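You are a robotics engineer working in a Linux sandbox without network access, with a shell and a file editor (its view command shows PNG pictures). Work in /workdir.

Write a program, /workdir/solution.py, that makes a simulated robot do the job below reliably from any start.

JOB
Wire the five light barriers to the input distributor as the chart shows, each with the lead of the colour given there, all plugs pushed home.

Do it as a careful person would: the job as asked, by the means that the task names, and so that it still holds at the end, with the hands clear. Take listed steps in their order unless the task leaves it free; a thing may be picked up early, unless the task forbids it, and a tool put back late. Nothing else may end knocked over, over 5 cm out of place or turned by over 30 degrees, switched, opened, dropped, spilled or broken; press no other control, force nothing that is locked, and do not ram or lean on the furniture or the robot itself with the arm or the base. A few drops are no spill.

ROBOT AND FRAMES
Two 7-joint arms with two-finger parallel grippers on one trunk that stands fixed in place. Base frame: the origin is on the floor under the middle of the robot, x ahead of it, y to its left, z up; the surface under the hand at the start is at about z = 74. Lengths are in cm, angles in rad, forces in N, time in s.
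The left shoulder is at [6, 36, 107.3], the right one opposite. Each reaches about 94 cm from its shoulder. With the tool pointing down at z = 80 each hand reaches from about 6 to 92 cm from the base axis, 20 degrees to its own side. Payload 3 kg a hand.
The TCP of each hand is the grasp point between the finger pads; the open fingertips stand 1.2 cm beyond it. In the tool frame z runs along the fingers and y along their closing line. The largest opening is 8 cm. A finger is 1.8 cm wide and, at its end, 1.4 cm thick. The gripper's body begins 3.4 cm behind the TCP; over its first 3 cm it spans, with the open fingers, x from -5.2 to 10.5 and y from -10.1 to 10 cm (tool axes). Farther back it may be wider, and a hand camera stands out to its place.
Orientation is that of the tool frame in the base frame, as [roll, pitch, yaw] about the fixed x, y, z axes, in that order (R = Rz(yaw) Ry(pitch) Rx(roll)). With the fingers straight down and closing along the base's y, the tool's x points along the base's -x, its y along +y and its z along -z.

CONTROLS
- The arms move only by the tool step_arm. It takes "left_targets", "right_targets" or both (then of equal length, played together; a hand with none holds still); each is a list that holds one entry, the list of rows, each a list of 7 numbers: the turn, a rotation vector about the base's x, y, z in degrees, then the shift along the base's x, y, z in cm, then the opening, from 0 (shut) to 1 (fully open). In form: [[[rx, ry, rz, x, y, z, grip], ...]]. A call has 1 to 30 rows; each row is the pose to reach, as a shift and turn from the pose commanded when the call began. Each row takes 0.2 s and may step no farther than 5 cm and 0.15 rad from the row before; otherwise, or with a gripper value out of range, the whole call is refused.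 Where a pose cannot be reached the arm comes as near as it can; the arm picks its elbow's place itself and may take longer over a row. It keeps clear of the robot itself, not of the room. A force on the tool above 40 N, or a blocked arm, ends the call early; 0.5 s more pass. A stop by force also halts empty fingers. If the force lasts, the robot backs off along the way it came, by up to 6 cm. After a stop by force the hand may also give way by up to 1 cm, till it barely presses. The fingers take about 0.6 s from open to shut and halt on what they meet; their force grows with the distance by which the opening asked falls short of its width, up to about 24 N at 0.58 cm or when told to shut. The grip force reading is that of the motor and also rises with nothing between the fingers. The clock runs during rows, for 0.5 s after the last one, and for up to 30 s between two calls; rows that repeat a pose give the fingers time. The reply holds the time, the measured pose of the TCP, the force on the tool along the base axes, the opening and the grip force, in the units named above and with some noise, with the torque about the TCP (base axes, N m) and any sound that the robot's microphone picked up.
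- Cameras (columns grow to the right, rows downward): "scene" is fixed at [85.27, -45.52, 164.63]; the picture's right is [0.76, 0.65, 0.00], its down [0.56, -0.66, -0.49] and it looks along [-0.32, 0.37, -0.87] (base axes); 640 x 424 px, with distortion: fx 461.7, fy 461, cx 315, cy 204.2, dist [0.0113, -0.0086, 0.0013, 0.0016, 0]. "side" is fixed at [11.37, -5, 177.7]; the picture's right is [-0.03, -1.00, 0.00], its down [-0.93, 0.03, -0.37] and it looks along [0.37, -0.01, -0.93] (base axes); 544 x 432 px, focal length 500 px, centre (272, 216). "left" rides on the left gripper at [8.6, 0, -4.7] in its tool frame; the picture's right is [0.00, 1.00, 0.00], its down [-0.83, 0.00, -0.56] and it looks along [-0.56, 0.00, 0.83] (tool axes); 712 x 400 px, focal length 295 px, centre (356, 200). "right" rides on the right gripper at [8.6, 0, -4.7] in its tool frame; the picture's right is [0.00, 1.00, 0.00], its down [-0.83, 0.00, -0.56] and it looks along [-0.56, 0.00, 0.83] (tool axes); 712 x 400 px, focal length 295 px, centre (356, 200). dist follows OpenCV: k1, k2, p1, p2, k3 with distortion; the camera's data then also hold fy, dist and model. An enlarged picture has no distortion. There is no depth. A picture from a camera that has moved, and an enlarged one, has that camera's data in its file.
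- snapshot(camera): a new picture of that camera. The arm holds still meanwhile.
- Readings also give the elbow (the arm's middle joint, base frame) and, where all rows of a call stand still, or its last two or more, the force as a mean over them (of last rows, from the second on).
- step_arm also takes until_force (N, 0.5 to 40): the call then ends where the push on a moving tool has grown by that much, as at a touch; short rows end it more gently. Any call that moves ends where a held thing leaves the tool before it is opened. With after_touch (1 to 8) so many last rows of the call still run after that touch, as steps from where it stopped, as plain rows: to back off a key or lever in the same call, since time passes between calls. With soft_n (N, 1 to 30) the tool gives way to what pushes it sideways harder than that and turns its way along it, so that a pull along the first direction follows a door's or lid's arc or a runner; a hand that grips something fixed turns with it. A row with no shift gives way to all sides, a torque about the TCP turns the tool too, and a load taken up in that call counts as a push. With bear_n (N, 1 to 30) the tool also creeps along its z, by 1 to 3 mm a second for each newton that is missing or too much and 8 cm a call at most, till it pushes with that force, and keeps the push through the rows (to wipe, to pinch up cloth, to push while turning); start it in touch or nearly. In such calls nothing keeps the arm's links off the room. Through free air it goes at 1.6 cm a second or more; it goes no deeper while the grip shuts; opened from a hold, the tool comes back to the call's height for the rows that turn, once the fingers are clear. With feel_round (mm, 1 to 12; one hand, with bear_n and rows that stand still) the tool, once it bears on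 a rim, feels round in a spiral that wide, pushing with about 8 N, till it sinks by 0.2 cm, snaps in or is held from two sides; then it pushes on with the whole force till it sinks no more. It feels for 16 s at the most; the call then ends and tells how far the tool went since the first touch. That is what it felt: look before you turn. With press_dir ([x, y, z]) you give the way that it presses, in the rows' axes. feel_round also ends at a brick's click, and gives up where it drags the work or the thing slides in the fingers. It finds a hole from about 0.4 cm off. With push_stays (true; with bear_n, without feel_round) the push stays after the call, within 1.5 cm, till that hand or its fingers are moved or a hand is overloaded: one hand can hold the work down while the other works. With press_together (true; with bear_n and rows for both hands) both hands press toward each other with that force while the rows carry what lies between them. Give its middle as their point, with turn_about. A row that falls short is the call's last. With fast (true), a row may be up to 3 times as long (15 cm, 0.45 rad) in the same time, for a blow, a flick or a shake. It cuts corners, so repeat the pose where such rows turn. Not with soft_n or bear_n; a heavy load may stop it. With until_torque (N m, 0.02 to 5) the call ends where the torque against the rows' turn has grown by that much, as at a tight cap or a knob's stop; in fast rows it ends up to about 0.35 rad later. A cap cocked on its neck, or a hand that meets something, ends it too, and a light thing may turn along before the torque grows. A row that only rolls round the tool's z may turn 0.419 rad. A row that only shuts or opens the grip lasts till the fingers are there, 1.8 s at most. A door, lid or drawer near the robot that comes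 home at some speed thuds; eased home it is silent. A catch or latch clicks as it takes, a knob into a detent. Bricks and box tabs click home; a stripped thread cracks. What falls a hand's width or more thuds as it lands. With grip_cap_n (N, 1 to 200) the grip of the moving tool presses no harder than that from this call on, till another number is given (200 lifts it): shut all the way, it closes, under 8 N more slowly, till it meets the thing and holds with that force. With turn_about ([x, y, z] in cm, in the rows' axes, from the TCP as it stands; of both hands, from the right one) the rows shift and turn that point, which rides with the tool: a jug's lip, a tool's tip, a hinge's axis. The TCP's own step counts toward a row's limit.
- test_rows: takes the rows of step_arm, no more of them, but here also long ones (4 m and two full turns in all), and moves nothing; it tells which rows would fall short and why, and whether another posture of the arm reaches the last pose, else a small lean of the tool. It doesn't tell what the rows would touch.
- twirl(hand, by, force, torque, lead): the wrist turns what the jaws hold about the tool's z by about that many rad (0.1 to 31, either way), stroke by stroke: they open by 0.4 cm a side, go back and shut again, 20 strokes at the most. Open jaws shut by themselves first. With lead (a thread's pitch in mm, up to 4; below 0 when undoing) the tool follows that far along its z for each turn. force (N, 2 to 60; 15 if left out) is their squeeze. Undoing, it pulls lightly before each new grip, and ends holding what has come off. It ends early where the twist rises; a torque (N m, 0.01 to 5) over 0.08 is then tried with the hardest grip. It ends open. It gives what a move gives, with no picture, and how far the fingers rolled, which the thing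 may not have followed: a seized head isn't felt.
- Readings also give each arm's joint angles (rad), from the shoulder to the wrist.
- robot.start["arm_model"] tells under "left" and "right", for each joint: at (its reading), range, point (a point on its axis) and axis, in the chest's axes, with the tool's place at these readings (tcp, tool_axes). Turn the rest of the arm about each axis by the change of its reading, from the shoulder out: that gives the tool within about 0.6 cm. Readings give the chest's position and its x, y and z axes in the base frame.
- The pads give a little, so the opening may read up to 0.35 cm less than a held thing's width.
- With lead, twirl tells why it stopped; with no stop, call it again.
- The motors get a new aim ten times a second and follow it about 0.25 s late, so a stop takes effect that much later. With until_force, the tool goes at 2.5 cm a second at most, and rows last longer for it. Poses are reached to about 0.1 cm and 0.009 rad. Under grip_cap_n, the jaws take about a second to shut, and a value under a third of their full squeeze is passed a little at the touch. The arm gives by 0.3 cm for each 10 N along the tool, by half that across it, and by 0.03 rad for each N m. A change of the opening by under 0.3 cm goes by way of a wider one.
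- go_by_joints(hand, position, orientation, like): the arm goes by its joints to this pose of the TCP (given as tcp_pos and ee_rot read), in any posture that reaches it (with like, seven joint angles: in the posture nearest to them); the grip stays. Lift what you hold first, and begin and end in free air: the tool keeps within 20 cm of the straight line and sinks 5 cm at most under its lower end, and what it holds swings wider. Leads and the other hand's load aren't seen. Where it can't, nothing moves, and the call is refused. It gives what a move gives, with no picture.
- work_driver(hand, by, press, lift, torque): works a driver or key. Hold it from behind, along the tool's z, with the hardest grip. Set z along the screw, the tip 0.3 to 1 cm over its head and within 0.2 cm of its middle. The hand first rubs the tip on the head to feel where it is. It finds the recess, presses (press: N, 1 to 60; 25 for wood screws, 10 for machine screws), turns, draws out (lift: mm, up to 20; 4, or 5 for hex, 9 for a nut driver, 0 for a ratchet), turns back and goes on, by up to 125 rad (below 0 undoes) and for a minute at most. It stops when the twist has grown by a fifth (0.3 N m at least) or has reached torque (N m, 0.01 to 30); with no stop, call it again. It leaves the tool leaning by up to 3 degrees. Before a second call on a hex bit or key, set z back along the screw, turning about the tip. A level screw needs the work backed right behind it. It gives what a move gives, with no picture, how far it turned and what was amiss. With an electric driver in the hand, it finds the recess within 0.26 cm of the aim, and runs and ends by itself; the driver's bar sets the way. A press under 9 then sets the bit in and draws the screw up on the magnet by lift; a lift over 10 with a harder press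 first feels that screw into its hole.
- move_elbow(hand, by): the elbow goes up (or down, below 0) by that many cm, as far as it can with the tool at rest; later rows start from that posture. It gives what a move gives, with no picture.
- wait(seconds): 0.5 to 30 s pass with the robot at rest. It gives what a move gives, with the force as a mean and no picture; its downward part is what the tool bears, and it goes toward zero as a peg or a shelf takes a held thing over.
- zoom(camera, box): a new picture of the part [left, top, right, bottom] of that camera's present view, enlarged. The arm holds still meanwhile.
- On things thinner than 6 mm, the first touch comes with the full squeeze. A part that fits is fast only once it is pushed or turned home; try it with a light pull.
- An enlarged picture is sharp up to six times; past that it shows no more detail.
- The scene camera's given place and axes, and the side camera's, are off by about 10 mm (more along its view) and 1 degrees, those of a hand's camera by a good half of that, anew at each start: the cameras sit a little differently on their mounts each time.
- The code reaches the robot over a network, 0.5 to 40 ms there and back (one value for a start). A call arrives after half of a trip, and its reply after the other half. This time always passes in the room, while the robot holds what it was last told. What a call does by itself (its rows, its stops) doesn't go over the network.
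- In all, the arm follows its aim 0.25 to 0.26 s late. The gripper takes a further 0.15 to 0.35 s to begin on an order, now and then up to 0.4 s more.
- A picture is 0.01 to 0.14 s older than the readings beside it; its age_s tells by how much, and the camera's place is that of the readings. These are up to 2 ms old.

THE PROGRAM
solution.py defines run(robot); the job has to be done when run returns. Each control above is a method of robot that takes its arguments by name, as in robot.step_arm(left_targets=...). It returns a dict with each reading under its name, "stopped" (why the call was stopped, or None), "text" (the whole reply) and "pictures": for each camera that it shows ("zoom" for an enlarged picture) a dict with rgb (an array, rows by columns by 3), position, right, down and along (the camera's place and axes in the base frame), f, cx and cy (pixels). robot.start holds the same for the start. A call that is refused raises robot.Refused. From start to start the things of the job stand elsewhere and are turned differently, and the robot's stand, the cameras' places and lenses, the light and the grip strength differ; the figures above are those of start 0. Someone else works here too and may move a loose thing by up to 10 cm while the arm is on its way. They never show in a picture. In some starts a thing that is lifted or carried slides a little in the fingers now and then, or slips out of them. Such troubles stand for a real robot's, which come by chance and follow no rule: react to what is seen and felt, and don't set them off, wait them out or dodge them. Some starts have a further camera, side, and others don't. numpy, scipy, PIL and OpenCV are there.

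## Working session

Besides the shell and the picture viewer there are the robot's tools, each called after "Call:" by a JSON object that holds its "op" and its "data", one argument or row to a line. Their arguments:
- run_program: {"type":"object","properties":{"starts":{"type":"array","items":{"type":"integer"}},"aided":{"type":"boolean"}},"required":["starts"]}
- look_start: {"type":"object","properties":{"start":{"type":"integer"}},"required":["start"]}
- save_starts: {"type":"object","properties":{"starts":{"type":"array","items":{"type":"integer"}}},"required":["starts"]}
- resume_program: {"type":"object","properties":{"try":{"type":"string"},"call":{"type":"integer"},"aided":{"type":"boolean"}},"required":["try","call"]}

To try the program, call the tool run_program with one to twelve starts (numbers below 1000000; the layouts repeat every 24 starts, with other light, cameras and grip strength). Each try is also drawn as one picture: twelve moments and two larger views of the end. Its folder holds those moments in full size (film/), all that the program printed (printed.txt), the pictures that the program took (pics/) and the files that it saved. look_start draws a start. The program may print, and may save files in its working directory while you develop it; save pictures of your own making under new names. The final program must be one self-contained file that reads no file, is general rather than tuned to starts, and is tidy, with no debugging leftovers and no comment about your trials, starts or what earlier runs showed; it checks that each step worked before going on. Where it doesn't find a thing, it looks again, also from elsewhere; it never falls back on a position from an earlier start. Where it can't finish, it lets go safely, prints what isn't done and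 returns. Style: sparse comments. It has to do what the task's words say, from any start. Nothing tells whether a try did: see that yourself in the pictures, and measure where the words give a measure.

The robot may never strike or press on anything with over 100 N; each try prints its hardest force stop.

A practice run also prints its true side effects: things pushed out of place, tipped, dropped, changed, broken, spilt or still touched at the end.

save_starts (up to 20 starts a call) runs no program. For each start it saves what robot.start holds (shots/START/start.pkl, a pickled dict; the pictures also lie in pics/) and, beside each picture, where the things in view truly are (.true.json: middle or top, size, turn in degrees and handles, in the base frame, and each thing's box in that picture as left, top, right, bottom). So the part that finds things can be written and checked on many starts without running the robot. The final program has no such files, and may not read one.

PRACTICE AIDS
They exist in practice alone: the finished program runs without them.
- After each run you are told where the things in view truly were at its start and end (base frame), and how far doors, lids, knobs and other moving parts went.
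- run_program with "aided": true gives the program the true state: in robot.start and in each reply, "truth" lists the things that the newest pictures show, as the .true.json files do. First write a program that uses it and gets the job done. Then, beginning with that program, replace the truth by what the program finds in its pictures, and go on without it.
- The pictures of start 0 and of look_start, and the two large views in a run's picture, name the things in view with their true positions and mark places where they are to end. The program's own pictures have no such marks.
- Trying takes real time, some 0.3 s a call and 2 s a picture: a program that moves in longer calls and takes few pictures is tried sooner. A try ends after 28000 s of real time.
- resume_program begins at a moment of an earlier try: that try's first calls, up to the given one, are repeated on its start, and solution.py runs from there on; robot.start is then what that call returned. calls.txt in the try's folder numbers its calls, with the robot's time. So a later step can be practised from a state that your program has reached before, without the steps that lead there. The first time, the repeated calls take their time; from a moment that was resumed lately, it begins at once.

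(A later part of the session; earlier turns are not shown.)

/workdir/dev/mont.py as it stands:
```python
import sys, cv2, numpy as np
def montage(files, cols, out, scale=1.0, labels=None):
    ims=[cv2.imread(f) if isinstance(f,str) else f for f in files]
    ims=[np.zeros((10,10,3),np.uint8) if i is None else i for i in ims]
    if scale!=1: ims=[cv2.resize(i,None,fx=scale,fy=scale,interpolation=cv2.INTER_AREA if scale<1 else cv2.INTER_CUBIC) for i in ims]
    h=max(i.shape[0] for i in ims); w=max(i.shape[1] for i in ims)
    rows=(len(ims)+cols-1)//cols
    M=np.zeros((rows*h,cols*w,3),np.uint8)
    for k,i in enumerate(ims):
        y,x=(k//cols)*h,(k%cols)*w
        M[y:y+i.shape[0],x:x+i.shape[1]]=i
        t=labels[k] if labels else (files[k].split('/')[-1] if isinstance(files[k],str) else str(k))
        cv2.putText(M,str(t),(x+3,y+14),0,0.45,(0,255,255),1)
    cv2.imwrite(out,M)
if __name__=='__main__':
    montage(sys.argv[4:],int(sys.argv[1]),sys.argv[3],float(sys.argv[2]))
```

```bash
cd /workdir; cat src/g_grasps.py src/h_plans.py src/m_robot.py
```

```text
# ---------------------------------------------------------------- grasps

FINGER_END, FINGER_THICKNESS, FINGER_HALF_WIDTH = 1.2, 1.4, 0.9
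TANGLE_COST = 10.0
OVERREACH = 13.0
SEATING_PITCHES = (0, 4, -5, -9, -13, -16)
SHOULDERS = {hand: np.array([6.0, 36.0 * SIDE[hand], 107.3]) for hand in HANDS}
# The undersides of gripper body, bracket and camera, and a finger from its pad outward (tool axes).
BODY_POINTS = np.vstack([combinations((-2.2, -0.8, 0.8, 2.2), np.linspace(-10.4, 10.4, 19), [-3.4]),
                         combinations((-3.4, 3.4), np.linspace(-10.4, 10.4, 15), [-4.5]),
                         combinations((-5.5, -4.4, 5), (-2.2, 0, 2.2), [-4.5]),
                         combinations((6.4, 7.9, 9.4, 10.8), (-2.5, -0.8, 0.8, 2.5), [-3.3])])
FINGER_POINTS = np.vstack([combinations((-FINGER_HALF_WIDTH, 0, FINGER_HALF_WIDTH), (0, 0.7, FINGER_THICKNESS),
                                        [FINGER_END]), combinations((-1.1, 1.1), (0.5, 2.2), [-1.0])])


def arm_strain(hand, places, angles):
    """Zero for an easy pose, more as the wrist twists, infinite out of reach; also the yaw to go by."""
    wrist = places - 21 * tool_axes(angles)[..., 2] - SHOULDERS[hand]
    bearing = yaw_of(wrist)
    twist = wrap(SIDE[hand] * (angles[..., 0] - bearing) + 45) - 45
    within = (np.linalg.norm(wrist, axis=-1) < 79.2) & (twist < 124) & (twist > -195)
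    strain = 0.06 * beyond(twist, 110) + 0.02 * beyond(-twist, 90)
    return np.where(within, strain, np.inf), bearing + SIDE[hand] * twist


def clearances(bench, heights, places, angles, openings):
    """How far the gripper's body and its fingers stay above what is under them."""
    axes = np.swapaxes(tool_axes(angles), 1, 2)
    finger = FINGER_POINTS + 0.5 * np.multiply.outer(openings, [0, 1, 0])[:, None]
    heights = cv2.dilate(heights, np.ones((3, 3), np.uint8))
    gaps = []
    for points in (BODY_POINTS[None], np.concatenate([finger, finger * [1, -1, 1]], axis=1)):
        points = places[:, None] + points @ axes
        gaps.append((points[..., 2] - TABLE - heights[bench.index(points)]).min(axis=1))
    return gaps


class Grasp:
    """How a hand takes a plug, or a piece of cable: where along it, how far off square and how deep."""

    def __init__(self, hand, plug, along, skew, pitch, roll, depth, opening, cost=0.0, on_cable=False):
        self.hand, self.plug, self.along, self.opening = hand, plug, along, opening
        self.skew, self.pitch, self.roll, self.depth = skew, pitch, roll, depth
        self.cost, self.on_cable = cost, on_cable
        self.tangled = cost >= TANGLE_COST

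    def pose(self, plug, skew, roll):
        angles = np.array([plug.yaw + skew, self.pitch, roll])
        place = plug.at(self.along) - self.depth * tool_axes(angles)[:, 2]
        return Pose(place, arm_strain(self.hand, place, angles)[1], self.pitch, roll)

    def taking_pose(self):
        return self.pose(self.plug, self.skew, self.roll)

    def seating_pose(self, socket):
        """The pose at which the plug, squared by the fingers, is home."""
        return self.pose(socket, 0, 0)


def grasp_costs(layout, heights, hand, colour, points, yaws, options, radius):
    """Costs and openings for taking a round thing at these points, with options of skew, pitch, roll and depth."""
    skew, pitch, roll, depth = options.T
    angles = np.column_stack([yaws + skew, pitch, roll])
    axes = tool_axes(angles)
    places = points - depth[:, None] * axes[..., 2]
    slant = np.radians(np.abs(wrap(2 * skew) / 2))
    openings = 2 * radius / np.cos(slant) + 2 * FINGER_HALF_WIDTH * np.tan(slant) + 0.9
    body, fingers = clearances(layout.bench, heights, places, angles, openings)
    lengthwise = np.array([-1.05, -0.7, -0.35, 0, 0.35, 0.7, 1.05])[:, None, None] * heading(angles[:, 0])
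    across = np.linspace(-1, 1, 25)[:, None] * (openings / 2 + FINGER_THICKNESS + 0.1)
    swept = layout.bench.index(points + lengthwise[:, None] + across[..., None] * heading(angles[:, 0] + 90))
    foreign = layout.foreign[colour][swept]
    beside = (layout.any_cable[swept] if radius == PLUG_RADIUS else foreign).max(axis=(0, 1))
    on_top = foreign[:, 11:14].min(axis=1).max(axis=0)
    costs = (arm_strain(hand, places, angles)[0] + 2.3 * slant + 0.04 * np.abs(pitch) + 0.06 * np.abs(roll)
             + 1.5 * beyond(0.6, body) + np.where(fingers < 0.46, 5, 0.5) * beyond(beside, 0.2)
             + TANGLE_COST * (layout.aloft[swept].max(axis=(0, 1)) > 0.35))
    own_side = SIDE[hand] * layout.bench.local(points)[:, 1] > -OVERREACH
    return np.where(own_side & (body > 0.2) & (fingers > 0.02) & (on_top < 0.4), costs, np.inf), openings


def seating_pitches(hand, socket):
    """The pitches at which the hand reaches the socket."""
    return [pitch for pitch in SEATING_PITCHES
            if arm_strain(hand, socket.middle, np.array([socket.yaw, pitch, 0]))[0] < np.inf]


def plug_grasp(layout, hand, plug, socket=None):
    """The hand's best grasp of the plug, fit for seating it if a socket is given; None if there is none."""
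    if socket:
        options = combinations((3.0, 3.35, 3.7, 4.1), (0, -10, 10, -20, 20, -32, 32), seating_pitches(hand, socket)[:4],
                               (0, -4, 4, -8, 8), (0.68, 0.82, 0.96))
    else:
        options = combinations((1.9, 2.7, 3.5, 4.3), (0, -20, 20, -40, 40, 180, 160, -160, 140, -140),
                               (0, -12, 12, 24), (0, -6, 6), (0.68, 0.82, 0.96))
    if plug in layout.unseen or not len(options):
        return None
    costs, openings = grasp_costs(layout, layout.heights(plug), hand, plug.colour, plug.at(options[:, :1]), plug.yaw,
                                  options[:, 1:], PLUG_RADIUS)
    costs += 0.7 * np.abs(options[:, 0] - 3.7) + 0.5 * (np.abs(options[:, 1]) > 90) + 3.5 * (options[:, 4] - 0.68)
    stations = np.arange(-0.6, 4.4, 0.1)
    crossed = stations[layout.foreign[plug.colour][layout.bench.index(plug.at(stations[:, None]))] > 0.5]
    costs += TANGLE_COST * (options[:, 0] > min(crossed, default=np.inf))
    best = costs.argmin()
    return Grasp(hand, plug, *options[best], openings[best], costs[best]) if costs[best] < np.inf else None


def cable_grasp(layout, hand, plug, spoilt):
    """The hand's best grasp of the plug's cable, away from spoilt places, and the cable's length up to it."""
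    course = layout.traces[plug.colour]
    course = course if layout.ends(plug.colour)[0] is plug else course[::-1]
    course = ndimage.uniform_filter1d(course, 5, axis=0, mode='nearest') + CABLE_RADIUS * UP
    lengths = np.concatenate([[0], np.cumsum(np.linalg.norm(np.diff(course, axis=0), axis=1))])
    seen = ndimage.minimum_filter1d(layout.cables[plug.colour][layout.bench.index(course)], 9) > 0.3
    spare = 14 if layout.other_end(plug) in layout.seated else 3
    spots = np.nonzero(seen & (lengths > 3) & (lengths < min(lengths[-1] - 2, CABLE_LENGTH - spare)))[0][::6]
    if not len(spots):
        return None
    options = combinations(spots, (0, -25, 25, -50, 50, 180, 155, -155, 130, -130), [0], [0], [1.03])
    spots = options[:, 0].astype(int)
    yaws = yaw_of(course[np.maximum(spots - 5, 0)] - course[np.minimum(spots + 5, len(course) - 1)])
    costs, openings = grasp_costs(layout, layout.heights(None), hand, plug.colour, course[spots], yaws,
                                  options[:, 1:], CABLE_RADIUS + 0.2)
    costs += 0.06 * np.abs(lengths[spots] - 12) + sum(1.5 * beyond(3, flat_distance(course[spots], place)) for place in spoilt)
    best = costs.argmin()
    if costs[best] == np.inf:
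        return None
    piece = Plug(plug.colour, course[spots[best]], heading(yaws[best]))
    return Grasp(hand, piece, 0, *options[best, 1:], openings[best], costs[best], on_cable=True), lengths[spots[best]]


# ---------------------------------------------------------------- plans

def leash_reach(length, height):
    """How far off, along the table, a cable held at that height begins to drag its plug."""
    sag = 16.0
    return length - np.sqrt(height ** 2 + 2 * sag * height) + sag * np.arccosh(1 + height / sag)


def crampedness(bench, points):
    """By how many cm a plug there is too near the devices for the gripper."""
    inward, leftward, _ = np.moveaxis(bench.local(points), -1, 0)
    return np.minimum(beyond(inward, -13.0), beyond(31.0, np.abs(leftward)))


def distance_to(points, course):
    return flat_distance(np.asarray(points)[..., None, :], course).min(axis=-1)


def resting_costs(layout, plug, points, yaws, hand):
    """How bad these places are for the plug to lie, to be taken up by that hand."""
    bench = layout.bench
    inward, leftward, _ = np.moveaxis(bench.local(points), -1, 0)
    lengthwise = points + np.array([-1.5, 0, 1.7, 3.5])[:, None, None] * heading(yaws)
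    room = (layout.room[plug.colour][bench.index(lengthwise)] + np.array([0.7, 0, 0.7, 1.7])[:, None]).min(axis=0)
    costs = (crampedness(bench, points) + 0.3 * beyond(inward, -16.0) + beyond(-inward, 24.0)
             + 0.04 * beyond(28.0, np.abs(leftward)) + beyond(np.abs(leftward), 38.0)
             + beyond(-SIDE[hand] * leftward, OVERREACH - 4) + (1.5 if layout.seated else 0.5) * beyond(3.3, room))
    for other in layout.loose:
        if other.colour != plug.colour:
            costs = costs + 1.2 * beyond(6.0, flat_distance(points, other.middle))
    angles = np.column_stack([yaws, np.zeros((len(yaws), 2))])
    return costs + np.minimum(arm_strain(hand, points, angles)[0], 4)


def spots_for(bench, hand, heights):
    """Places over the table on the hand's side, as (inward, leftward, height)."""
    return combinations(np.arange(-27, -12, 1.5), SIDE[hand] * np.arange(-8, 39, 2), heights)


def plan_tow(layout, grasp, plug, length, taker):
    """Two places for the hand, between which it drags the plug into the open, and where that then lies."""
    bench, hand = layout.bench, grasp.hand
    spots = spots_for(bench, hand, (4, 8, 13, 20, 28, 36))
    ends, heights = bench.world(spots), spots[:, 2]
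    reach, distance = leash_reach(length, heights), flat_distance(ends, plug.middle)
    toward = unit((plug.middle - ends) * [1, 1, 0])
    rests = ends * [1, 1, 0] + reach[:, None] * toward + plug.middle[2] * UP
    costs = (resting_costs(layout, plug, rests, yaw_of(toward), taker) + arm_strain(hand, ends, 0 * ends)[0]
             + (0.08 if layout.lying_over(plug.colour) or layout.seated else 0.03) * heights + 0.03 * (distance - reach))
    anchor = layout.other_end(plug)
    if anchor in layout.seated:
        spare = CABLE_LENGTH - length - np.linalg.norm(ends - anchor.at(PLUG_LENGTH), axis=1)
        costs[spare < 1] = np.inf
    costs[(distance < reach + 5) | (heights ** 2 + 32 * heights > length ** 2)] = np.inf
    best = costs.argmin()
    if costs[best] == np.inf:
        return None
    start = ends[best] + (distance[best] - reach[best] + 2) * toward[best]
    return start, ends[best], Plug(plug.colour, rests[best] + 3.5 * toward[best], toward[best])


def laying_poses(layout, grasp, points, yaws):
    """Places and yaws of the hand that holds the plug at these points and yaws, and their costs."""
    angles = np.column_stack([yaws + 180 * (abs(grasp.skew) > 90), np.full((len(yaws), 2), [grasp.pitch, grasp.roll])])
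    places = points + (3.5 - grasp.along) * heading(yaws) - (grasp.depth + 0.1) * tool_axes(angles)[..., 2]
    strain, hand_yaws = arm_strain(grasp.hand, places, angles)
    body, fingers = clearances(layout.bench, layout.heights(grasp.plug), places, angles, np.full(len(yaws), 3.0))
    return places, hand_yaws, np.minimum(strain, 100) + 50 * ((body < 0.3) | (fingers < 0.02))


def plan_laying(layout, grasp, anchor, taker):
    """The pose in which to put the held plug down, within its cable's reach from the other end."""
    bench = layout.bench
    spots = spots_for(bench, grasp.hand, [PLUG_RADIUS])
    turns = np.repeat(bench.yaw + SIDE[taker] * np.array([0, 30, 60, 90]), len(spots))
    points = np.tile(bench.world(spots), (4, 1))
    places, yaws, costs = laying_poses(layout, grasp, points, turns)
    costs += resting_costs(layout, grasp.plug, points, turns, taker)
    if anchor is not None:
        tails, boot = points - 6 * heading(turns), anchor.at(PLUG_LENGTH + 3)
        distance = flat_distance(tails, boot)
        costs += (0.08 * beyond(38, distance) + 3 * beyond(distance, 39)
                  + 0.012 * np.abs(wrap(yaw_of(tails - boot) - turns)))
        cables = np.linspace(boot, tails, 20, axis=1)
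        for other in layout.loose:
            if other.colour != grasp.plug.colour:
                costs += 0.5 * beyond(3.5, flat_distance(cables, other.middle).min(axis=1))
    best = costs.argmin()
    return Pose(places[best], yaws[best], grasp.pitch, grasp.roll)


def plan_sliding(layout, grasp, taker):
    """The pose to which the held plug is best slid along the table, out from among the cables."""
    plug, bench = grasp.plug, layout.bench
    bearings, lengths = combinations(range(0, 360, 20), np.arange(1.5, 12, 1.5)).T
    points = plug.middle + lengths[:, None] * heading(bearings)
    turns = np.full(len(points), plug.yaw)
    places, yaws, costs = laying_poses(layout, grasp, points, turns)
    blocked = (layout.heights(plug)[bench.index(points + 3.5 * plug.direction)] > 0) * 50
    costs = np.maximum.accumulate((costs + blocked).reshape(18, -1), axis=1).ravel()
    arches = bench.cells[layout.aloft > 0.4]
    if len(arches):
        dragged = (distance_to(points, arches[::4]) < 1.5).reshape(18, -1).cumsum(axis=1).ravel()
        costs += 0.25 * dragged * lengths
    costs += resting_costs(layout, plug, points, turns, taker) + 0.15 * beyond(lengths, 5) + 0.5 * beyond(4, lengths)
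    best = costs.argmin()
    return Pose(places[best], yaws[best], grasp.pitch, grasp.roll)


def seated_course(socket, partner):
    """Roughly how a cable will lie from that socket to its other plug, which it may have to drag along."""
    share = np.linspace(0, 1, 30)[:, None]
    start, end = socket.at(PLUG_LENGTH), partner.at(PLUG_LENGTH)
    for slack in np.arange(-30, 30):
        tail = end + beyond(-slack, 0) * unit(start - 12 * socket.direction - end)
        handle = 10 + beyond(slack, 0)
        course = ((1 - share) ** 3 * start + 3 * (1 - share) ** 2 * share * (start - handle * socket.direction)
                  + 3 * (1 - share) * share ** 2 * (tail - handle * partner.direction) + share ** 3 * tail)
        if slack > -20 and flat_distance(course[1:], course[:-1]).sum() > CABLE_LENGTH - 2:
            break
    return course


def seating_cost(layout, grasp, socket):
    """Low for a plug that is in the way of others, high where its cable would come to lie on other plugs."""
    plug, bench, partner = grasp.plug, layout.bench, layout.other_end(grasp.plug)
    inward, leftward, _ = bench.local(plug.middle)
    cost = 10 + 0.12 * math.hypot(inward, 0.6 * leftward) + 1.5 * len(layout.lying_over(plug.colour)) + 0.3 * grasp.cost
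    course = seated_course(socket, partner or plug)
    way = np.linspace(plug.middle, socket.at(14), 20)
    for other in layout.loose:
        if other.colour != plug.colour:
            cost += 1.6 * beyond(5.5, distance_to(other.at(2.5), course[:21])) + 0.5 * beyond(4, distance_to(other.middle, way))
    drag = flat_distance(course[-1], partner.at(PLUG_LENGTH)) if partner in layout.loose else 0
    if drag > 1:
        rest = course[-1] + 3 * partner.direction
        cost += 0.15 * drag + 3 * min(drag, crampedness(bench, rest))
        cost += 1.5 * beyond(3.5, layout.room[plug.colour][bench.index(rest)]) * bool(layout.seated)
    return cost


class Step:
    """One trip of a hand: it seats the plug that it takes, or lays it elsewhere, maybe towing the other end."""

    def __init__(self, cost, grasp, socket=None, tow=None, anchor=None, taker=None):
        self.cost, self.grasp, self.socket = cost, grasp, socket
        self.tow, self.anchor, self.taker = tow, anchor, taker
        kind = 'seat' if socket else 'cable' if grasp.on_cable else 'tow' if tow else 'lay'
        self.key = (grasp.plug.colour, grasp.hand, kind)


def share_out(layout, sockets):
    """The hand that is to seat each loose plug."""
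    takers = {}
    for colour in layout.unfinished():
        plugs = sorted((plug for plug in layout.ends(colour) if plug not in layout.seated),
                       key=lambda plug: -plug.middle[1])
        hands = [hand for hand in HANDS if sockets[colour][hand] not in layout.seated]
        if len(plugs) == 1 and len(hands) == 2 and layout.bench.local(plugs[0].middle)[1] < 0:
            hands.reverse()
        takers.update(zip(plugs, hands))
    return takers


def freeing_steps(layout, plug, takers, spoilt):
    """Steps that bring a plug to where it can be taken: by itself, by the lead's other plug or by the cable."""
    def any_grasp(end):
        grasps = [grasp for hand in HANDS if (grasp := plug_grasp(layout, hand, end))]
        return min(grasps, key=lambda grasp: grasp.cost + 3 * (grasp.hand != takers[end]), default=None)

    hand, partner, over = takers[plug], layout.other_end(plug), layout.lying_over(plug.colour)
    cost = 2 * len(over) + (0 if crampedness(layout.bench, plug.middle) > 1 else 18 if over else 11)
    grasp = any_grasp(plug)
    if grasp:
        yield Step(cost + 0.5 * grasp.cost, grasp, anchor=partner, taker=hand)
    grasp = partner in layout.loose and any_grasp(partner)
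    if grasp and not grasp.tangled:
        tow = plan_tow(layout, grasp, plug, CABLE_LENGTH + 2 * PLUG_LENGTH - 3.5 - grasp.along, hand)
        if tow:
            yield Step(cost + 1 + 0.5 * grasp.cost, grasp, tow=tow, anchor=tow[2], taker=takers[partner])
    for puller in HANDS:
        grasp, length = cable_grasp(layout, puller, plug, spoilt) or (None, None)
        tow = grasp and not grasp.tangled and plan_tow(layout, grasp, plug, length + PLUG_LENGTH - 3.5, hand)
        if tow:
            yield Step(cost + 5 + 0.5 * grasp.cost + crampedness(layout.bench, tow[2].middle), grasp, tow=tow)


def possible_steps(layout, sockets, spoilt):
    """The steps that could come next; `sockets[colour][hand]` is where that hand has a plug to put."""
    takers = share_out(layout, sockets)
    grasps = {plug: plug_grasp(layout, hand, plug, sockets[plug.colour][hand]) for plug, hand in takers.items()}
    ready = [plug for plug, grasp in grasps.items() if grasp and not grasp.tangled]
    for plug, hand in takers.items():
        if plug in ready:
            partner, socket = layout.other_end(plug), sockets[plug.colour][hand]
            cost = seating_cost(layout, grasps[plug], socket) + 20 * (partner in takers and partner not in ready)
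            yield Step(cost, grasps[plug], socket)
        if plug not in ready or sum(flat_distance(plug.middle, place) < 3 for place in spoilt) > 1:
            yield from freeing_steps(layout, plug, takers, spoilt)


# ---------------------------------------------------------------- arms

class Mishap(Exception):
    """A step didn't work."""


class Arms:
    """Moves the hands to poses in the base frame and takes calibrated pictures."""

    def __init__(self, robot):
        self.robot = robot
        self.reply = robot.start
        self.grip = {hand: min(1.0, robot.start[hand + '_grip_width'] / MAX_OPENING) for hand in HANDS}
        self.yaws = dict.fromkeys(HANDS, 0.0)
        self.mounts = {hand: np.zeros(6) for hand in HANDS}
        self.sounds = set()

    def pose(self, hand):
        axes = Rotation.from_euler('xyz', self.reply[hand + '_ee_rot']).as_matrix()
        yaw, pitch, roll = Rotation.from_matrix(axes @ FINGERS_DOWN).as_euler('ZYX', degrees=True)
        return Pose(self.reply[hand + '_tcp_pos'], self.yaws[hand] + wrap(yaw - self.yaws[hand]), pitch, roll)

    def force(self, hand):
        return np.array(self.reply[hand + '_ft_force'], float)

    def opening(self, hand):
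        return self.reply[hand + '_grip_width']

    def listen(self, reply):
        for line in reply['text'].splitlines():
            if line.startswith('heard'):
                self.sounds.update(re.findall('[a-z]+', line))
        return reply

    def send(self, rows, **options):
        self.reply = self.listen(self.robot.step_arm(**{hand + '_targets': [rows[hand]] for hand in rows}, **options))
        self.yaws = {hand: self.pose(hand).angles[0] for hand in HANDS}
        return self.reply['stopped']

    def waypoints(self, hand, goals, step):
        poses = [self.pose(hand)]
        for goal in goals:
            last = poses[-1]
            count = math.ceil(max(1, math.dist(goal.place, last.place) / step,
                                  np.linalg.norm(goal.angles - last.angles) / 7.2))
            poses += [Pose(last.place + part * (goal.place - last.place), *last.angles + part * (goal.angles - last.angles))
                      for part in np.arange(1, count + 1) / count]
        return poses

    def move_both(self, paths, step=4.0, rest=0, **options):
        """Takes each hand through its list of poses; returns why it stopped, if it did."""
        plans = {hand: self.waypoints(hand, goals, step) for hand, goals in paths.items()}
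        count = max(map(len, plans.values())) + rest
        plans = {hand: poses + poses[-1:] * (count - len(poses)) for hand, poses in plans.items()}
        for first in range(0, count - 1, 22):
            rows = {hand: [[*Rotation.from_matrix(pose.axes @ poses[first].axes.T).as_rotvec(degrees=True).tolist(),
                            *(pose.place - poses[first].place).tolist(), self.grip[hand]]
                           for pose in poses[first + 1:first + 23]] for hand, poses in plans.items()}
            if self.send(rows, **options):
                break
        return self.reply['stopped']

    def move(self, hand, *goals, **options):
        return self.move_both({hand: goals}, **options)

    def miss(self, hand, goal):
        """How far the hand is from a pose, a degree counting as 0.1 cm."""
        pose = self.pose(hand)
        return max(math.dist(pose.place, goal.place), 0.1 * np.abs(pose.angles - goal.angles).max())

    def reach(self, hand, *goals, within=1.0, **options):
        """Moves, and corrects what is left of the way; raises Mishap if the hand doesn't get there."""
        stopped = self.move(hand, *goals, **options)
        for _ in range(3):
            if stopped or self.miss(hand, goals[-1]) < within:
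                break
            stopped = self.move(hand, goals[-1])
        if stopped or self.miss(hand, goals[-1]) > within + 0.3:
            raise Mishap(stopped or f'the {hand} hand fell short')

    def set_opening(self, hand, opening):
        self.grip[hand] = opening / MAX_OPENING
        self.stay(hand, 1)

    def stay(self, hand, rows, **options):
        return self.send({hand: [[0, 0, 0, 0, 0, 0, self.grip[hand]]] * rows}, **options)

    def look(self, hand):
        pose, inner = self.pose(hand), self.opening(hand) / 2 - 0.15
        pads = [box_corners(pose.place, pose.axes, (-1.2, 1.2), (side * inner, side * (inner + 2)), (-2, 1.45))
                for side in (-1, 1)]
        return View(self.listen(self.robot.snapshot(camera=hand))['pictures'][hand], self.mounts[hand], pads)

    def look_closely(self, hand, view, points):
        """An enlarged picture of the part of `view` that holds the points."""
        height, width = view.rgb.shape[:2]
        uv = view.project(np.reshape(points, (-1, 3)))
        size = np.array([width, height]) * np.clip((np.ptp(uv, axis=0) / [width, height]).max(), 1 / 6, 1)
        corner = np.clip((uv.min(0) + uv.max(0) - size) / 2, 0, [width, height] - size)
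        box = [int(v) for v in (*corner, *(corner + size))]
        return View(self.robot.zoom(camera=hand, box=box)['pictures']['zoom'], self.mounts[hand])


def viewing_pose(point, distance, *angles):
    """The hand's pose, at these angles, from which its camera sees the point at that distance."""
    gaze = np.array([-math.sin(math.radians(CAMERA_TILT + 4)), 0, math.cos(math.radians(CAMERA_TILT + 4))])
    return Pose(point - tool_axes(angles) @ (CAMERA_PLACE + distance * gaze), *angles)
```

```bash
cd /workdir; cat src/p_job.py src/z_run.py; cat dev/dbg.py
```

```text
# ---------------------------------------------------------------- the job

TRAVEL_HEIGHT = 10.0
HOME_GAP = 0.22
MOST_STEPS = 45
# Yaw, pitch, roll and distance of the views from which the sockets and the cameras' mounts are measured.
MEASURING_VIEWS = ((0, -15, 0, 30), (28, -8, 0, 23), (0, 0, 16, 22), (-28, -8, 0, 23), (0, 4, -16, 22), (0, -15, 0, 20))
# Inward, outward, height and pitch of the hands for a look at the leads; later ones are for a second look.
SURVEY_VIEWS = ((-20, 22, 34, 10), (-17, 30, 27, 18), (-22, 15, 28, 4))


class Job:
    def __init__(self, robot):
        self.arms = Arms(robot)
        self.bench = self.layout = None
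        self.sockets = {}
        self.seated, self.proud, self.spoilt = [], [], []
        self.attempts = collections.Counter()

    def bench_pose(self, hand, inward, outward, height, pitch=0.0):
        return Pose(self.bench.world([inward, SIDE[hand] * outward, height]), self.bench.yaw, pitch)

    def look_from(self, poses):
        self.arms.move_both({hand: [pose] for hand, pose in poses.items()}, rest=2)
        return {hand: self.arms.look(hand) for hand in poses}

    def find_devices(self):
        """Both rows of sockets, each under the name of the hand on its side, and the barriers' hand."""
        rows = {}
        for ahead, aside, height in ((50, -3, 102), (42, -3, 108), (58, -3, 104), (48, 8, 108), (48, -14, 108)):
            views = self.look_from({hand: Pose([ahead, aside + 16 * SIDE[hand], height], 0, -14) for hand in HANDS})
            for blue, hands in ((True, HANDS), (False, HANDS[::-1])):
                for hand in hands:
                    rows[blue] = rows.get(blue) or find_row(views[hand], blue)
            if all(rows.values()):
                blue_left = bool(rows[True].centre[1] > rows[False].centre[1])
                return {'left': rows[blue_left], 'right': rows[not blue_left]}, HANDS[not blue_left]
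        raise Mishap('the light barriers and the distributor were not both found')

    def measure_devices(self, rows):
        """Measures the sockets and the cameras' mounts together; returns each row's sockets by number."""
        arms, sightings, numbered = self.arms, [], dict.fromkeys(HANDS)
        for count, (yaw, pitch, roll, distance) in enumerate(MEASURING_VIEWS * 2, 1):
            views = self.look_from({hand: viewing_pose(row.centre, distance, row.yaw + yaw, pitch, roll)
                                    for hand, row in rows.items()})
            for hand, index in itertools.product(HANDS, range(5)):
                pixel = ring_pixel(views[hand], rows[hand], rows[hand].sockets[index])
                if pixel is not None:
                    sightings.append((hand, views[hand].picture, index, pixel))
            rows, arms.mounts, error = adjust(sightings, rows, arms.mounts)
            if count < len(MEASURING_VIEWS) or error > 0.4:
                continue
            for hand, row in rows.items():
                if numbered[hand] is None:
                    labels = box_corners(row.centre, turn('z', row.yaw), [0], (-3 * row.pitch, 3 * row.pitch), (-2, 4))
                    numbered[hand] = read_labels(arms.look_closely(hand, views[hand], labels), row)
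            if (all(order is not None for order in numbered.values())
                    and all(sum(sighting[0] == hand for sighting in sightings) >= 22 for hand in HANDS)):
                self.bench = Bench(rows)
                return {hand: rows[hand].sockets[numbered[hand]] for hand in HANDS}
        raise Mishap('the sockets could not be measured and their labels read')

    def read_wiring(self):
        bench = self.bench
        board = grid(bench.world([13, 0, 0]), bench.axes @ [0.47, 0, 0.88], np.arange(36, -9, -0.07),
                     bench.axes[:, 1], np.arange(30, -30, -0.07))
        for place in ((-10, 14, 42, -18), (-5, 15, 46, -8), (-16, 16, 36, -26)):
            for hand, view in self.look_from({hand: self.bench_pose(hand, *place) for hand in HANDS}).items():
                zoomed = self.arms.look_closely(hand, view, board[60:-60:20, 40:-40:20])
                wiring = read_chart(zoomed, board) or read_chart(view, board)
                if wiring:
                    return wiring
        raise Mishap('the wiring chart could not be read')

    def prepare(self):
        rows, barrier_hand = self.find_devices()
        numbered = self.measure_devices(rows)
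        for colour, (barrier, port) in self.read_wiring().items():
            self.sockets[colour] = {}
            for hand, row in self.bench.rows.items():
                index, letter = (barrier, 'B') if hand == barrier_hand else (port, 'X')
                self.sockets[colour][hand] = Socket(f'{letter}{index + 1}', colour, numbered[hand][index], row.inward)

    def survey(self):
        views = []
        self.arms.grip = dict.fromkeys(HANDS, 1.0)
        for place in SURVEY_VIEWS:
            views += self.look_from({hand: self.bench_pose(hand, *place) for hand in HANDS}).values()
            self.layout = Layout(self.bench, views, self.seated)
            if not self.layout.missing():
                break
        return views

    def look_down_on(self, hand, point):
        """A view from as straight above the point as the arm allows, which shows raised cables in their true place."""
        inward, leftward, _ = self.bench.local(point)
        for back, pitch in itertools.product((0, 3, 6, 10, 15), (18, 12)):
            camera = self.bench.world([min(inward, -4) - back, np.clip(leftward, -38, 35), 20])
            angles = np.array([self.bench.yaw, pitch - 1.5 * back, 0])
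            pose = Pose(camera - tool_axes(angles) @ CAMERA_PLACE, *angles)
            if arm_strain(hand, pose.place, angles)[0] < np.inf:
                break
        self.bring(hand, pose, within=3.0)
        return self.arms.look(hand)

    def choose_step(self):
        """Plans from a survey, then again with a close look at the place that the best step would grasp."""
        views, studied = self.survey(), []
        missing = self.layout.missing()
        while self.layout.missing() == missing:
            self.layout.guess_missing()
            step = min(possible_steps(self.layout, self.sockets, self.spoilt), default=None,
                       key=lambda step: step.cost + 3 * self.attempts[step.key])
            if not step or len(studied) > 3 or any(flat_distance(step.grasp.plug.middle, place) < 4 for place in studied):
                return step
            studied.append(step.grasp.plug.middle)
            views.append(self.look_down_on(step.grasp.hand, studied[-1]))
            self.layout = Layout(self.bench, views, self.seated)
            missing = [colour for colour in missing if colour in self.layout.missing()]
        return None

    def holds(self, grasp):
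        least, most = (0.08, 0.75) if grasp.on_cable else (1.05, 1.75)
        return self.arms.grip[grasp.hand] == 0 and least < self.arms.opening(grasp.hand) < most

    def carry(self, grasp, *goals, step=3.0, **options):
        """Moves what the hand holds; once leads are plugged in, a snag ends the move."""
        self.arms.reach(grasp.hand, *goals, step=step, **({'until_force': 5} if self.seated else {}), **options)
        if not self.holds(grasp):
            raise Mishap('the lead slipped out of the fingers')

    def bring(self, hand, *goals, within=0.3):
        """Takes one hand to its work and the other out of the way."""
        other = HANDS[hand == 'left']
        self.arms.move_both({hand: goals, other: [self.bench_pose(other, -24, 33, 32)]}, rest=1)
        self.arms.reach(hand, goals[-1], within=within)

    def lower(self, hand, pose):
        """Comes down gently on the pose; returns by how much something kept the hand above it."""
        arms = self.arms
        arms.reach(hand, pose.shifted(2 * UP), within=0.08)
        slowing = [pose.shifted(height * UP) for height in (0.65, 0.45, 0.3, 0.2, 0.1, 0.04, 0)]
        touched = arms.move(hand, *slowing, step=0.3, until_force=4)
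        if not touched and arms.pose(hand).place[2] > pose.place[2] + 0.07:
            touched = arms.move(hand, pose, step=0.05, until_force=4)
        if touched:
            arms.move(hand, arms.pose(hand).shifted(0.06 * UP))
        return arms.pose(hand).place[2] - pose.place[2]

    def pick(self, grasp):
        arms, hand, plug = self.arms, grasp.hand, grasp.plug
        hover = grasp.taking_pose().raised_to(TRAVEL_HEIGHT)
        arms.grip[hand] = grasp.opening / MAX_OPENING
        self.bring(hand, hover.raised_to(TRAVEL_HEIGHT + 3), hover)
        if not grasp.on_cable and not grasp.tangled:
            seen = Matcher(Evidence(arms.look(hand), self.bench), plug).fit(plug, step=0.3)
            if seen.quality < 0.45 * plug.quality or math.dist(seen.middle, plug.middle) > 1.0:
                raise Mishap(f'the {plug.colour} plug is no longer where it was')
        grasp.depth += self.lower(hand, grasp.taking_pose())
        if grasp.depth > (1.17 if grasp.on_cable else 1.12):
            raise Mishap('the fingers landed on something')
        arms.set_opening(hand, 0)
        if not self.holds(grasp):
            raise Mishap('the fingers did not close on the lead')

    def let_go(self, hand, opening=2.6):
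        arms = self.arms
        if arms.grip[hand] == 0:
            arms.set_opening(hand, opening)
        pose = arms.pose(hand)
        arms.move(hand, pose.raised_to(max(TRAVEL_HEIGHT + 4, pose.place[2] - TABLE)), step=2.5)

    def lift(self, grasp):
        here = self.arms.pose(grasp.hand)
        if here.place[2] < TABLE + TRAVEL_HEIGHT - 1:
            self.carry(grasp, here.raised_to(TRAVEL_HEIGHT), step=2.0)

    def lay_down(self, grasp, pose):
        self.lift(grasp)
        self.carry(grasp, pose.raised_to(TRAVEL_HEIGHT))
        self.lower(grasp.hand, pose)

    def slide_clear(self, step):
        """Moves a plug out from among cables, close over the table so that none is lifted with it."""
        grasp, pose = step.grasp, plan_sliding(self.layout, step.grasp, step.taker)
        here = self.arms.pose(grasp.hand)
        height = here.place[2] - TABLE + 0.6
        self.carry(grasp, here.raised_to(height), pose.raised_to(height), step=1.0)
        self.arms.move(grasp.hand, pose, step=0.1, until_force=4)

    def tow(self, step):
        grasp = step.grasp
        yaw, pitch, roll = self.arms.pose(grasp.hand).angles
        start, end = (Pose(place, np.clip(yaw, *yaw_of(place - SHOULDERS[grasp.hand]) + np.array([-95, 95])), pitch, roll)
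                      for place in step.tow[:2])
        self.lift(grasp)
        self.carry(grasp, start.raised_to(max(TRAVEL_HEIGHT, start.place[2] - TABLE)), start)
        self.carry(grasp, end, step=1.5)

    def push_home(self, grasp, socket, force, search):
        """Feels the held plug into its socket from just before it; tells whether it snapped home."""
        arms, hand = self.arms, grasp.hand
        arms.sounds.discard('snap')
        arms.move(hand, grasp.seating_pose(socket).shifted(-0.3 * socket.direction), step=0.2, until_force=2)
        arms.stay(hand, 4, bear_n=force, feel_round=search, press_dir=socket.direction.tolist())
        return 'snap' in arms.sounds and self.holds(grasp)

    def seat(self, grasp, socket):
        def before(distance):
            return grasp.seating_pose(socket).shifted(-(NOSE_LENGTH + distance) * socket.direction)

        self.lift(grasp)
        self.carry(grasp, before(11).raised_to(TRAVEL_HEIGHT))
        self.carry(grasp, before(2.6).raised_to(TRAVEL_HEIGHT - 2), before(2.6), step=2.0)
        pitch = grasp.pitch
        for force, search in ((15, 5), (17, 6), (18, 9), (18, 12)):
            self.carry(grasp, before(1.1), within=0.06, step=0.7)
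            if self.push_home(grasp, socket, force, search):
                self.seated.append(socket)
                return
            # A plug that has tilted in the fingers finds the hole at another height of the hand, and jams there.
            here = self.arms.pose(grasp.hand)
            self.carry(grasp, here.shifted(-1.5 * socket.direction), step=0.5)
            drop = grasp.seating_pose(socket).place[2] - here.place[2]
            grasp.pitch = min(grasp.pitch + math.degrees(drop / grasp.along), pitch + 12, 8)
        self.carry(grasp, before(4))
        grasp.pitch = pitch
        raise Mishap(f'the {socket.colour} plug did not snap into {socket.name}')

    def press_in(self, hand, socket, gap):
        """Takes hold of a plug that stands in its socket and pushes it as far as it goes."""
        arms = self.arms
        pitch = next(iter(seating_pitches(hand, socket)), SEATING_PITCHES[-1])
        grasp = Grasp(hand, socket.moved(-gap), 3.7, 0, pitch, 0, 0.6, 2.4)
        pose = grasp.taking_pose()
        arms.grip[hand] = grasp.opening / MAX_OPENING
        self.bring(hand, pose.shifted(-4 * socket.direction).raised_to(TRAVEL_HEIGHT + 2), pose.shifted(3 * UP))
        if self.lower(hand, pose) < 0.4:
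            arms.set_opening(hand, 0)
            if self.holds(grasp):
                arms.stay(hand, 10, bear_n=15, press_dir=socket.direction.tolist())
        self.let_go(hand)

    def perform(self, step):
        """Tells whether the step went as planned."""
        grasp, hand = step.grasp, step.grasp.hand
        try:
            self.pick(grasp)
            if step.socket:
                self.seat(grasp, step.socket)
            elif grasp.tangled:
                self.slide_clear(step)
            else:
                if step.tow:
                    self.tow(step)
                self.lay_down(grasp, self.arms.pose(hand).raised_to(1.6) if grasp.on_cable
                              else plan_laying(self.layout, grasp, step.anchor, step.taker))
            return True
        except Mishap as mishap:
            print(f'Trying again: {mishap}.')
            self.spoilt.append(grasp.plug.middle)
            self.put_back(grasp)
            return False
        finally:
            self.attempts[step.key] += 1
            self.let_go(hand)

    def put_back(self, grasp):
        """Takes what the hand still holds back to where it came from, or failing that straight down."""
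        arms, hand = self.arms, grasp.hand
        try:
            if self.holds(grasp) and arms.pose(hand).place[2] > TABLE + 3:
                self.lay_down(grasp, grasp.taking_pose().shifted(0.1 * UP))
        except Mishap:
            if self.holds(grasp):
                arms.move(hand, arms.pose(hand).raised_to(2.0), step=0.3, until_force=4)

    def gaps(self):
        """For each hand and socket that shows its plug, how far that stands out from home."""
        self.arms.grip, gaps = dict.fromkeys(HANDS, 1.0), {}
        for back, aside in ((2, 0), (4, 3), (1, -2)):
            views = self.look_from({hand: Pose(row.centre + self.bench.axes @ [-back, aside, 17], row.yaw)
                                    for hand, row in self.bench.rows.items()})
            for hand, view in views.items():
                evidence = Evidence(view, self.bench)
                for socket in (sockets[hand] for sockets in self.sockets.values()):
                    if (gap := gap_at(evidence, socket)) is not None:
                        gaps.setdefault((hand, socket), gap)
            if {socket for _, socket in gaps} >= set(self.seated):
                break
        return gaps

    def inspect(self):
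        """Finds which plugs are in their sockets, presses in those that may not be home and tells if all ten are."""
        for last in (False, False, True):
            gaps = self.gaps()
            self.proud = [(hand, socket, gap) for (hand, socket), gap in gaps.items()
                          if gap > HOME_GAP or socket not in self.seated]
            self.seated = [socket for _, socket in gaps]
            self.arms.sounds.clear()
            if last or not self.proud:
                break
            for hand, socket, gap in self.proud:
                self.press_in(hand, socket, gap)
        return len(self.seated) == 10 and not self.proud

    def wire(self):
        for _ in range(MOST_STEPS):
            try:
                step = len(self.seated) < 10 and self.choose_step()
                smooth = step and self.perform(step) and 'pop' not in self.arms.sounds
                if not smooth and self.inspect():
                    return
            except Mishap as mishap:
                print(f'Trying again: {mishap}.')
                for hand in HANDS:
                    self.let_go(hand)

    def finish(self):
        for hand in HANDS:
            self.let_go(hand)
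        if self.bench:
            self.arms.move_both({hand: [self.bench_pose(hand, -22, 26, 30)] for hand in HANDS})
        home = set(self.seated) - {socket for _, socket, _ in self.proud}
        undone = [f'{socket.colour} lead to {socket.name}' for sockets in self.sockets.values()
                  for socket in sockets.values() if socket not in home]
        print('All ten plugs are home.' if len(home) == 10 else f'Not done: {", ".join(undone) or "all wiring"}.')


def run(robot):
    job = Job(robot)
    try:
        job.prepare()
        job.wire()
    except (Mishap, robot.Refused) as reason:
        print(f'Stopped: {reason}.')
    job.finish()


import pickle, time, traceback, os
LIMIT = 24
RESUME = None
AIDED = False
def _f(job, p): return '(%.1f %.1f %.1f)' % tuple(job.bench.local(p))
class Stop(Exception): pass
class Dbg(Job):
    n = 0
    def __init__(self, robot):
        super().__init__(robot)
        self.calls = 0
        job = self
        class R:
            start = robot.start; Refused = robot.Refused
            def __getattr__(s, name):
                def call(**kw):
                    r = getattr(robot, name)(**kw); job.calls += 1
                    extra = [l for l in r['text'].split('\n') if l.startswith(('heard', 'the left', 'the right')) or 'short' in l]
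                    if name == 'step_arm' and (r['stopped'] or extra) and 'heard: snap' not in extra and not (kw.get('until_force') == 2 and 'as much' in (r['stopped'] or '') and len(extra) == 0):
                        h = 'left' if 'left_targets' in kw else 'right'
                        print('   #%d' % job.calls, h[0], [k for k in kw if 'targets' not in k], r[h + '_tcp_pos'], r[h + '_ft_force'], r[h + '_grip_width'], (r['stopped'] or '')[8:75], [e.replace('tool went since the first touch','')[:110] for e in extra if not e.startswith('stopped')])
                    job.last = r
                    return r
                return call
        self.arms.robot = R()
    def state(self):
        pickle.dump(dict(rows={h: (r.centre, r.yaw, r.pitch) for h, r in self.bench.rows.items()}, mounts=self.arms.mounts,
                         seated=[s.name for s in self.seated], calls=self.calls), open('state%03d.pkl' % self.calls, 'wb'))
    def show(self, tag):
        L = self.layout
        print(tag, '#%d t=%.0f' % (self.calls, self.arms.reply['clock']), ' '.join('%s(%.0f,%.0f,%.0f|%.2f)' % (p.colour[:3], *self.bench.local(p.middle)[:2], p.yaw, p.quality) for p in sorted(L.loose, key=lambda p: p.colour)), 'MISSING %s' % L.missing() if L.missing() else '')
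    def survey(self):
        self.state()
        v = super().survey(); self.show('SURVEY')
        return v
    def look_down_on(self, hand, point):
        v = super().look_down_on(hand, point); print('   close #%d' % self.calls, _f(self, point), 'from', _f(self, v.place))
        return v
    def choose_step(self):
        st = super().choose_step()
        if not st: self.show('NO STEP')
        self.n += 1
        if LIMIT and self.n > LIMIT: raise Stop()
        return st
    def perform(self, st):
        g = st.grasp
        print('STEP %.1f %s %s %s s%.1f k%.0f p%.0f r%.0f d%.2f c%.1f' % (st.cost, '/'.join(st.key), st.socket.name if st.socket else '', _f(self, g.plug.middle), g.along, g.skew, g.pitch, g.roll, g.depth, g.cost)
              + (' tow %s>%s rest %s' % (_f(self, st.tow[0]), _f(self, st.tow[1]), _f(self, st.tow[2].middle)) if st.tow else ''))
        return super().perform(st)
    def lower(self, hand, pose):
        r = super().lower(hand, pose)
        if abs(r) > 0.12: print('   lower #%d left %.2f' % (self.calls, r))
        return r
    def truth_held(self, grasp, tag):
        if not AIDED or grasp.on_cable: return
        r = self.arms.robot.snapshot(camera=grasp.hand); pose = self.arms.pose(grasp.hand)
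        ts = [t for t in (r.get('truth') or []) if t['name'] == grasp.plug.colour + ' plug']
        if not ts: print('   truth', tag, 'none'); return
        t = min(ts, key=lambda t: math.dist(t['centre'], pose.place))
        sign = 1 if abs(grasp.skew) < 90 else -1
        want = pose.place + grasp.depth * pose.axes[:, 2] + sign * (grasp.along - 2.65) * heading(pose.angles[0])
        e = (np.array(t['centre']) - want) @ turn('z', pose.angles[0])
        print('   truth %s err %.2f %.2f %.2f tilt %s span %s w %.2f' % (tag, *e, t['tilt'], t['foot_top_z'], self.arms.opening(grasp.hand)))
    def push_home(self, grasp, socket, force, search):
        self.truth_held(grasp, 'before')
        t = self.arms.reply['clock']
        r = super().push_home(grasp, socket, force, search)
        print('   push #%d' % self.calls, r, 'off', np.round(self.arms.pose(grasp.hand).place - grasp.seating_pose(socket).place, 2), 'w', self.arms.opening(grasp.hand), 'pitch %.1f' % grasp.pitch)
        return r
    def gaps(self):
        self.state()
        judge = Matcher.judge; out = []
        def spy(m, plug):
            s = judge(m, plug); out.append('%.2f' % s.quality); return s
        Matcher.judge = spy
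        g = super().gaps(); Matcher.judge = judge
        print('GAPS #%d' % self.calls, ' '.join('%s %.2f' % (s.name, v) for (h, s), v in g.items()), '| least q', min([o for o in out if float(o) > 0.1] or ['-']))
        return g
    def press_in(self, hand, socket, gap):
        print('PRESS_IN', socket.name, gap); super().press_in(hand, socket, gap)
def run(robot):
    global AIDED; AIDED = 'truth' in robot.start
    np.set_printoptions(precision=2, suppress=True, linewidth=200)
    job = Dbg(robot)
    try:
        if RESUME:
            job.calls = RESUME['calls']; job.arms.mounts = {h: np.array(m) for h, m in RESUME['mounts'].items()}
            job.bench = Bench({h: Row(*v) for h, v in RESUME['rows'].items()})
            for colour, ks in {'yellow': (0, 1), 'green': (1, 3), 'blue': (2, 0), 'red': (3, 4), 'black': (4, 2)}.items():
                job.sockets[colour] = {}
                for h, k, l in zip(HANDS, ks, 'BX'):
                    row = job.bench.rows[h]; s = Socket(l + str(k + 1), colour, row.sockets[k], row.inward)
                    job.sockets[colour][h] = s
                    if s.name in RESUME['seated']: job.seated.append(s)
        else:
            job.prepare()
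        job.wire()
    except (Mishap, Stop, robot.Refused) as reason:
        print(f'Stopped: {reason}.')
    except Exception:
        traceback.print_exc(); print(traceback.format_exc())
    job.finish()
```

```bash
cd /workdir; cat dev/u.py dev/t5.py dev/t6.py dev/pics.py dev/log.sh; ls runs | tail -30; ls view
```

```text
import json, cv2, numpy as np, sys, glob, os
sys.path.insert(0,'/workdir/dev'); sys.path.insert(0,'/workdir')
from mont import montage
np.set_printoptions(precision=2,suppress=True,linewidth=170)
def load(f):
    f=f.replace('.png','').replace('.json','')
    d=json.load(open(f+'.json'))
    for k in ('position','right','down','along'): d[k]=np.array(d[k],float)
    d['rgb']=cv2.imread(f+'.png')[...,::-1].copy()
    return d
def ray(p,u,v):
    d=p['along']+p['right']*(u-p['cx'])/p['f']+p['down']*(v-p['cy'])/p['f']
    return d/np.linalg.norm(d)
def tri(obs):
    A=np.zeros((3,3));b=np.zeros(3)
    for p,u,v in obs:
        d=ray(p,u,v);M=np.eye(3)-np.outer(d,d);A+=M;b+=M@p['position']
    return np.linalg.solve(A,b)
def onz(p,u,v,z):
    d=ray(p,u,v);return p['position']+d*(z-p['position'][2])/d[2]
def onx(p,u,v,x):
    d=ray(p,u,v);return p['position']+d*(x-p['position'][0])/d[0]
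def lastrun(): return sorted(glob.glob('/workdir/runs/*'),key=lambda s:int(os.path.basename(s).split('_')[0]))[-1]
def tool_from_pic(p):
    A=np.column_stack([p['right'],p['down'],p['along']])
    a=np.radians(34.25)
    T=np.column_stack([[0,1,0],[-np.cos(a),0,-np.sin(a)],[-np.sin(a),0,np.cos(a)]])
    R=A@T.T
    return p['position']-R@np.array([8.6,0,-4.7]),R
PROFILE=[(0,0.35),(0.15,0.45),(1.2,0.45),(1.2,0.75),(2.4,0.75),(4.9,0.75),(5.3,0.45),(6.1,0.32)]
def draw_plug(v,im,tip,d,col=(0,0,255),sc=1):
    e1=np.cross(d,[0,0,1.]);e1/=np.linalg.norm(e1);e2=np.cross(d,e1)
    a=np.linspace(0,2*np.pi,60)
    for s,r in PROFILE:
        P=tip-s*d+r*(np.outer(np.cos(a),e1)+np.outer(np.sin(a),e2))
        cv2.polylines(im,[(((v.project(P)+0.5)*sc-0.5)*16).astype(np.int32)],True,col,1,cv2.LINE_AA,4)
import pickle
def data(s):
    import core
    d=pickle.load(open(glob.glob(f'/workdir/runs/01[01]_start{s}/data.pkl')[0],'rb'))
    d['rows']={k:core.Row(*v) for k,v in d['rows'].items()}
    d['views']={k:core.View(p,d['mounts'][k.split('_')[1]]) for k,p in d['keep'].items()}
    d['centre']=(d['rows']['barriers'].centre+d['rows']['inputs'].centre)/2
    return d
BGR={'red':(0,0,220),'green':(0,160,0),'blue':(230,80,0),'yellow':(0,200,220),'black':(0,0,0)}
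def draw_layout(L,sc=1.5):
    import core
    b=L.bench; im=np.full((*b.shape,3),230.)
    im[b.heights>0]=190
    for c,m in L.cables.items(): im=im*(1-m[...,None])+m[...,None]*np.array(BGR[c])
    im=im.astype(np.uint8)
    for p in L.loose+L.seated:
        for k,pts in p.parts(): b.draw(im,pts,BGR[p.colour] if k==3 else (255,255,255) if k==2 else (0,0,0))
    for c,t in L.traces.items(): im[b.index(t[::4])]=(255,0,255)
    return im[::-1,::-1][60:250,50:560].copy()
CHART={'yellow': (0, 1), 'green': (1, 3), 'blue': (2, 0), 'red': (3, 4), 'black': (4, 2)}
def sockets_of(b):
    import core
    rows=sorted(b.rows.values(),key=lambda r:-r.centre[1])
    return {c:{h:core.Plug(c,r.sockets[k]+1.25*r.inward,r.inward) for h,r,k in zip(core.HANDS,rows,ks)} for c,ks in CHART.items()}
def describe(L,st):
    g=st.grasp; b=L.bench; f=lambda p:'(%.0f %.0f %.0f)'%tuple(b.local(p))
    return '%.1f %s %s s%.1f k%.0f p%.0f r%.0f d%.2f c%.1f'%(st.cost,'/'.join(st.key),f(g.plug.middle),g.along,g.skew,g.pitch,g.roll,g.depth,g.cost)+(' tow %s>%s rest %s'%(f(st.tow[0]),f(st.tow[1]),f(st.tow[2].middle)) if st.tow else '')
import sys,time; sys.path.insert(0,'dev')
from u import *
from core import *
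ims=[];LS={}
for s in range(24):
    d=data(s); b=Bench(d['rows']); t=time.time()
    L=Layout(b,[d['views']['survey_'+h] for h in HANDS],[])

    if s in (1,3,7,9,10,14,19,20,21,22,23,4): ims.append(draw_layout(L))
    LS[s]=L
pickle.dump(LS,open('/tmp/layouts.pkl','wb'))
montage(ims,3,'view/m.png')
import sys,time; sys.path.insert(0,'dev')
from u import *
from core import *
LS=pickle.load(open('/tmp/layouts.pkl','rb'))
for s,L in LS.items():
    t=time.time(); S=sorted(possible_steps(L,sockets_of(L.bench)),key=lambda s:s.cost); t=time.time()-t
    st=S[0]; lay=''
    if not st.socket and not st.grasp.on_cable:
        p=plan_laying(L,st.grasp,st.anchor,st.taker); lay='lay %s %.0f'%(L.bench.local(p.place).round()[:2],p.angles[0])
    print(s,'%.1fs'%t,'seats',sum(bool(x.socket) for x in S),describe(L,st),lay,{c[:3]:[o[:3] for o in L.lying_over(c)] for c in COLOURS if L.lying_over(c)})
import sys; sys.path.insert(0,'/workdir/dev')
from u import *
# usage: pics.py run cols scale n1 n2 ...   (n = picture index among the calls.txt snapshots with call number >= n)
def pic_for_call(run,call):
    calls=[l.split() for l in open(run+'/calls.txt')]
    shots=[int(c[0]) for c in calls if c[-1] in('snapshot','zoom')]
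    files=sorted([f for f in glob.glob(run+'/pics/*.png') if not os.path.basename(f).startswith('000')],key=lambda f:int(os.path.basename(f).split('_')[0]))
    assert len(files)==len(shots),(len(files),len(shots))
    k=next(i for i,s in enumerate(shots) if s>=call)
    return files[k],shots[k]
if __name__=='__main__':
    run='/workdir/runs/'+sys.argv[1]; cols=int(sys.argv[2]); sc=float(sys.argv[3]); ims=[]
    for n in sys.argv[4:]:
        f,c=pic_for_call(run,int(n)); im=cv2.resize(cv2.imread(f)[::-1,::-1],None,fx=sc,fy=sc,interpolation=cv2.INTER_AREA if sc<1 else cv2.INTER_CUBIC)
        cv2.putText(im,'#%d %s'%(c,os.path.basename(f)[:-4].split('_')[1]),(5,22),0,0.7,(255,0,255),2); ims.append(im)
    while len(ims)%cols: ims.append(ims[0]*0)
    cv2.imwrite('/workdir/view/m.png',np.vstack([np.hstack(ims[i:i+cols]) for i in range(0,len(ims),cols)]))
#!/bin/bash
# compact log
grep -v "bear_n.*snap'\]$" $1/printed.txt | sed -e 's/in row \([0-9]*\) ([a-z]* hand): the force on the tool/r\1/' -e "s/changed by as much.*\[\]/touch/" -e 's/ span \[[^]]*\]//' | cut -c1-${2:-200}
010_start4
010_start5
010_start6
010_start7
010_start8
010_start9
011_start12
011_start13
011_start14
011_start15
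011_start16
011_start17
011_start18
011_start19
011_start20
011_start21
011_start22
011_start23
012_start0
012_start1
012_start15
012_start17
013_start15
013_start17
013_start26
013_start27
013_start28
013_start29
013_start30
013_start31
a.png
b.png
m.png
```

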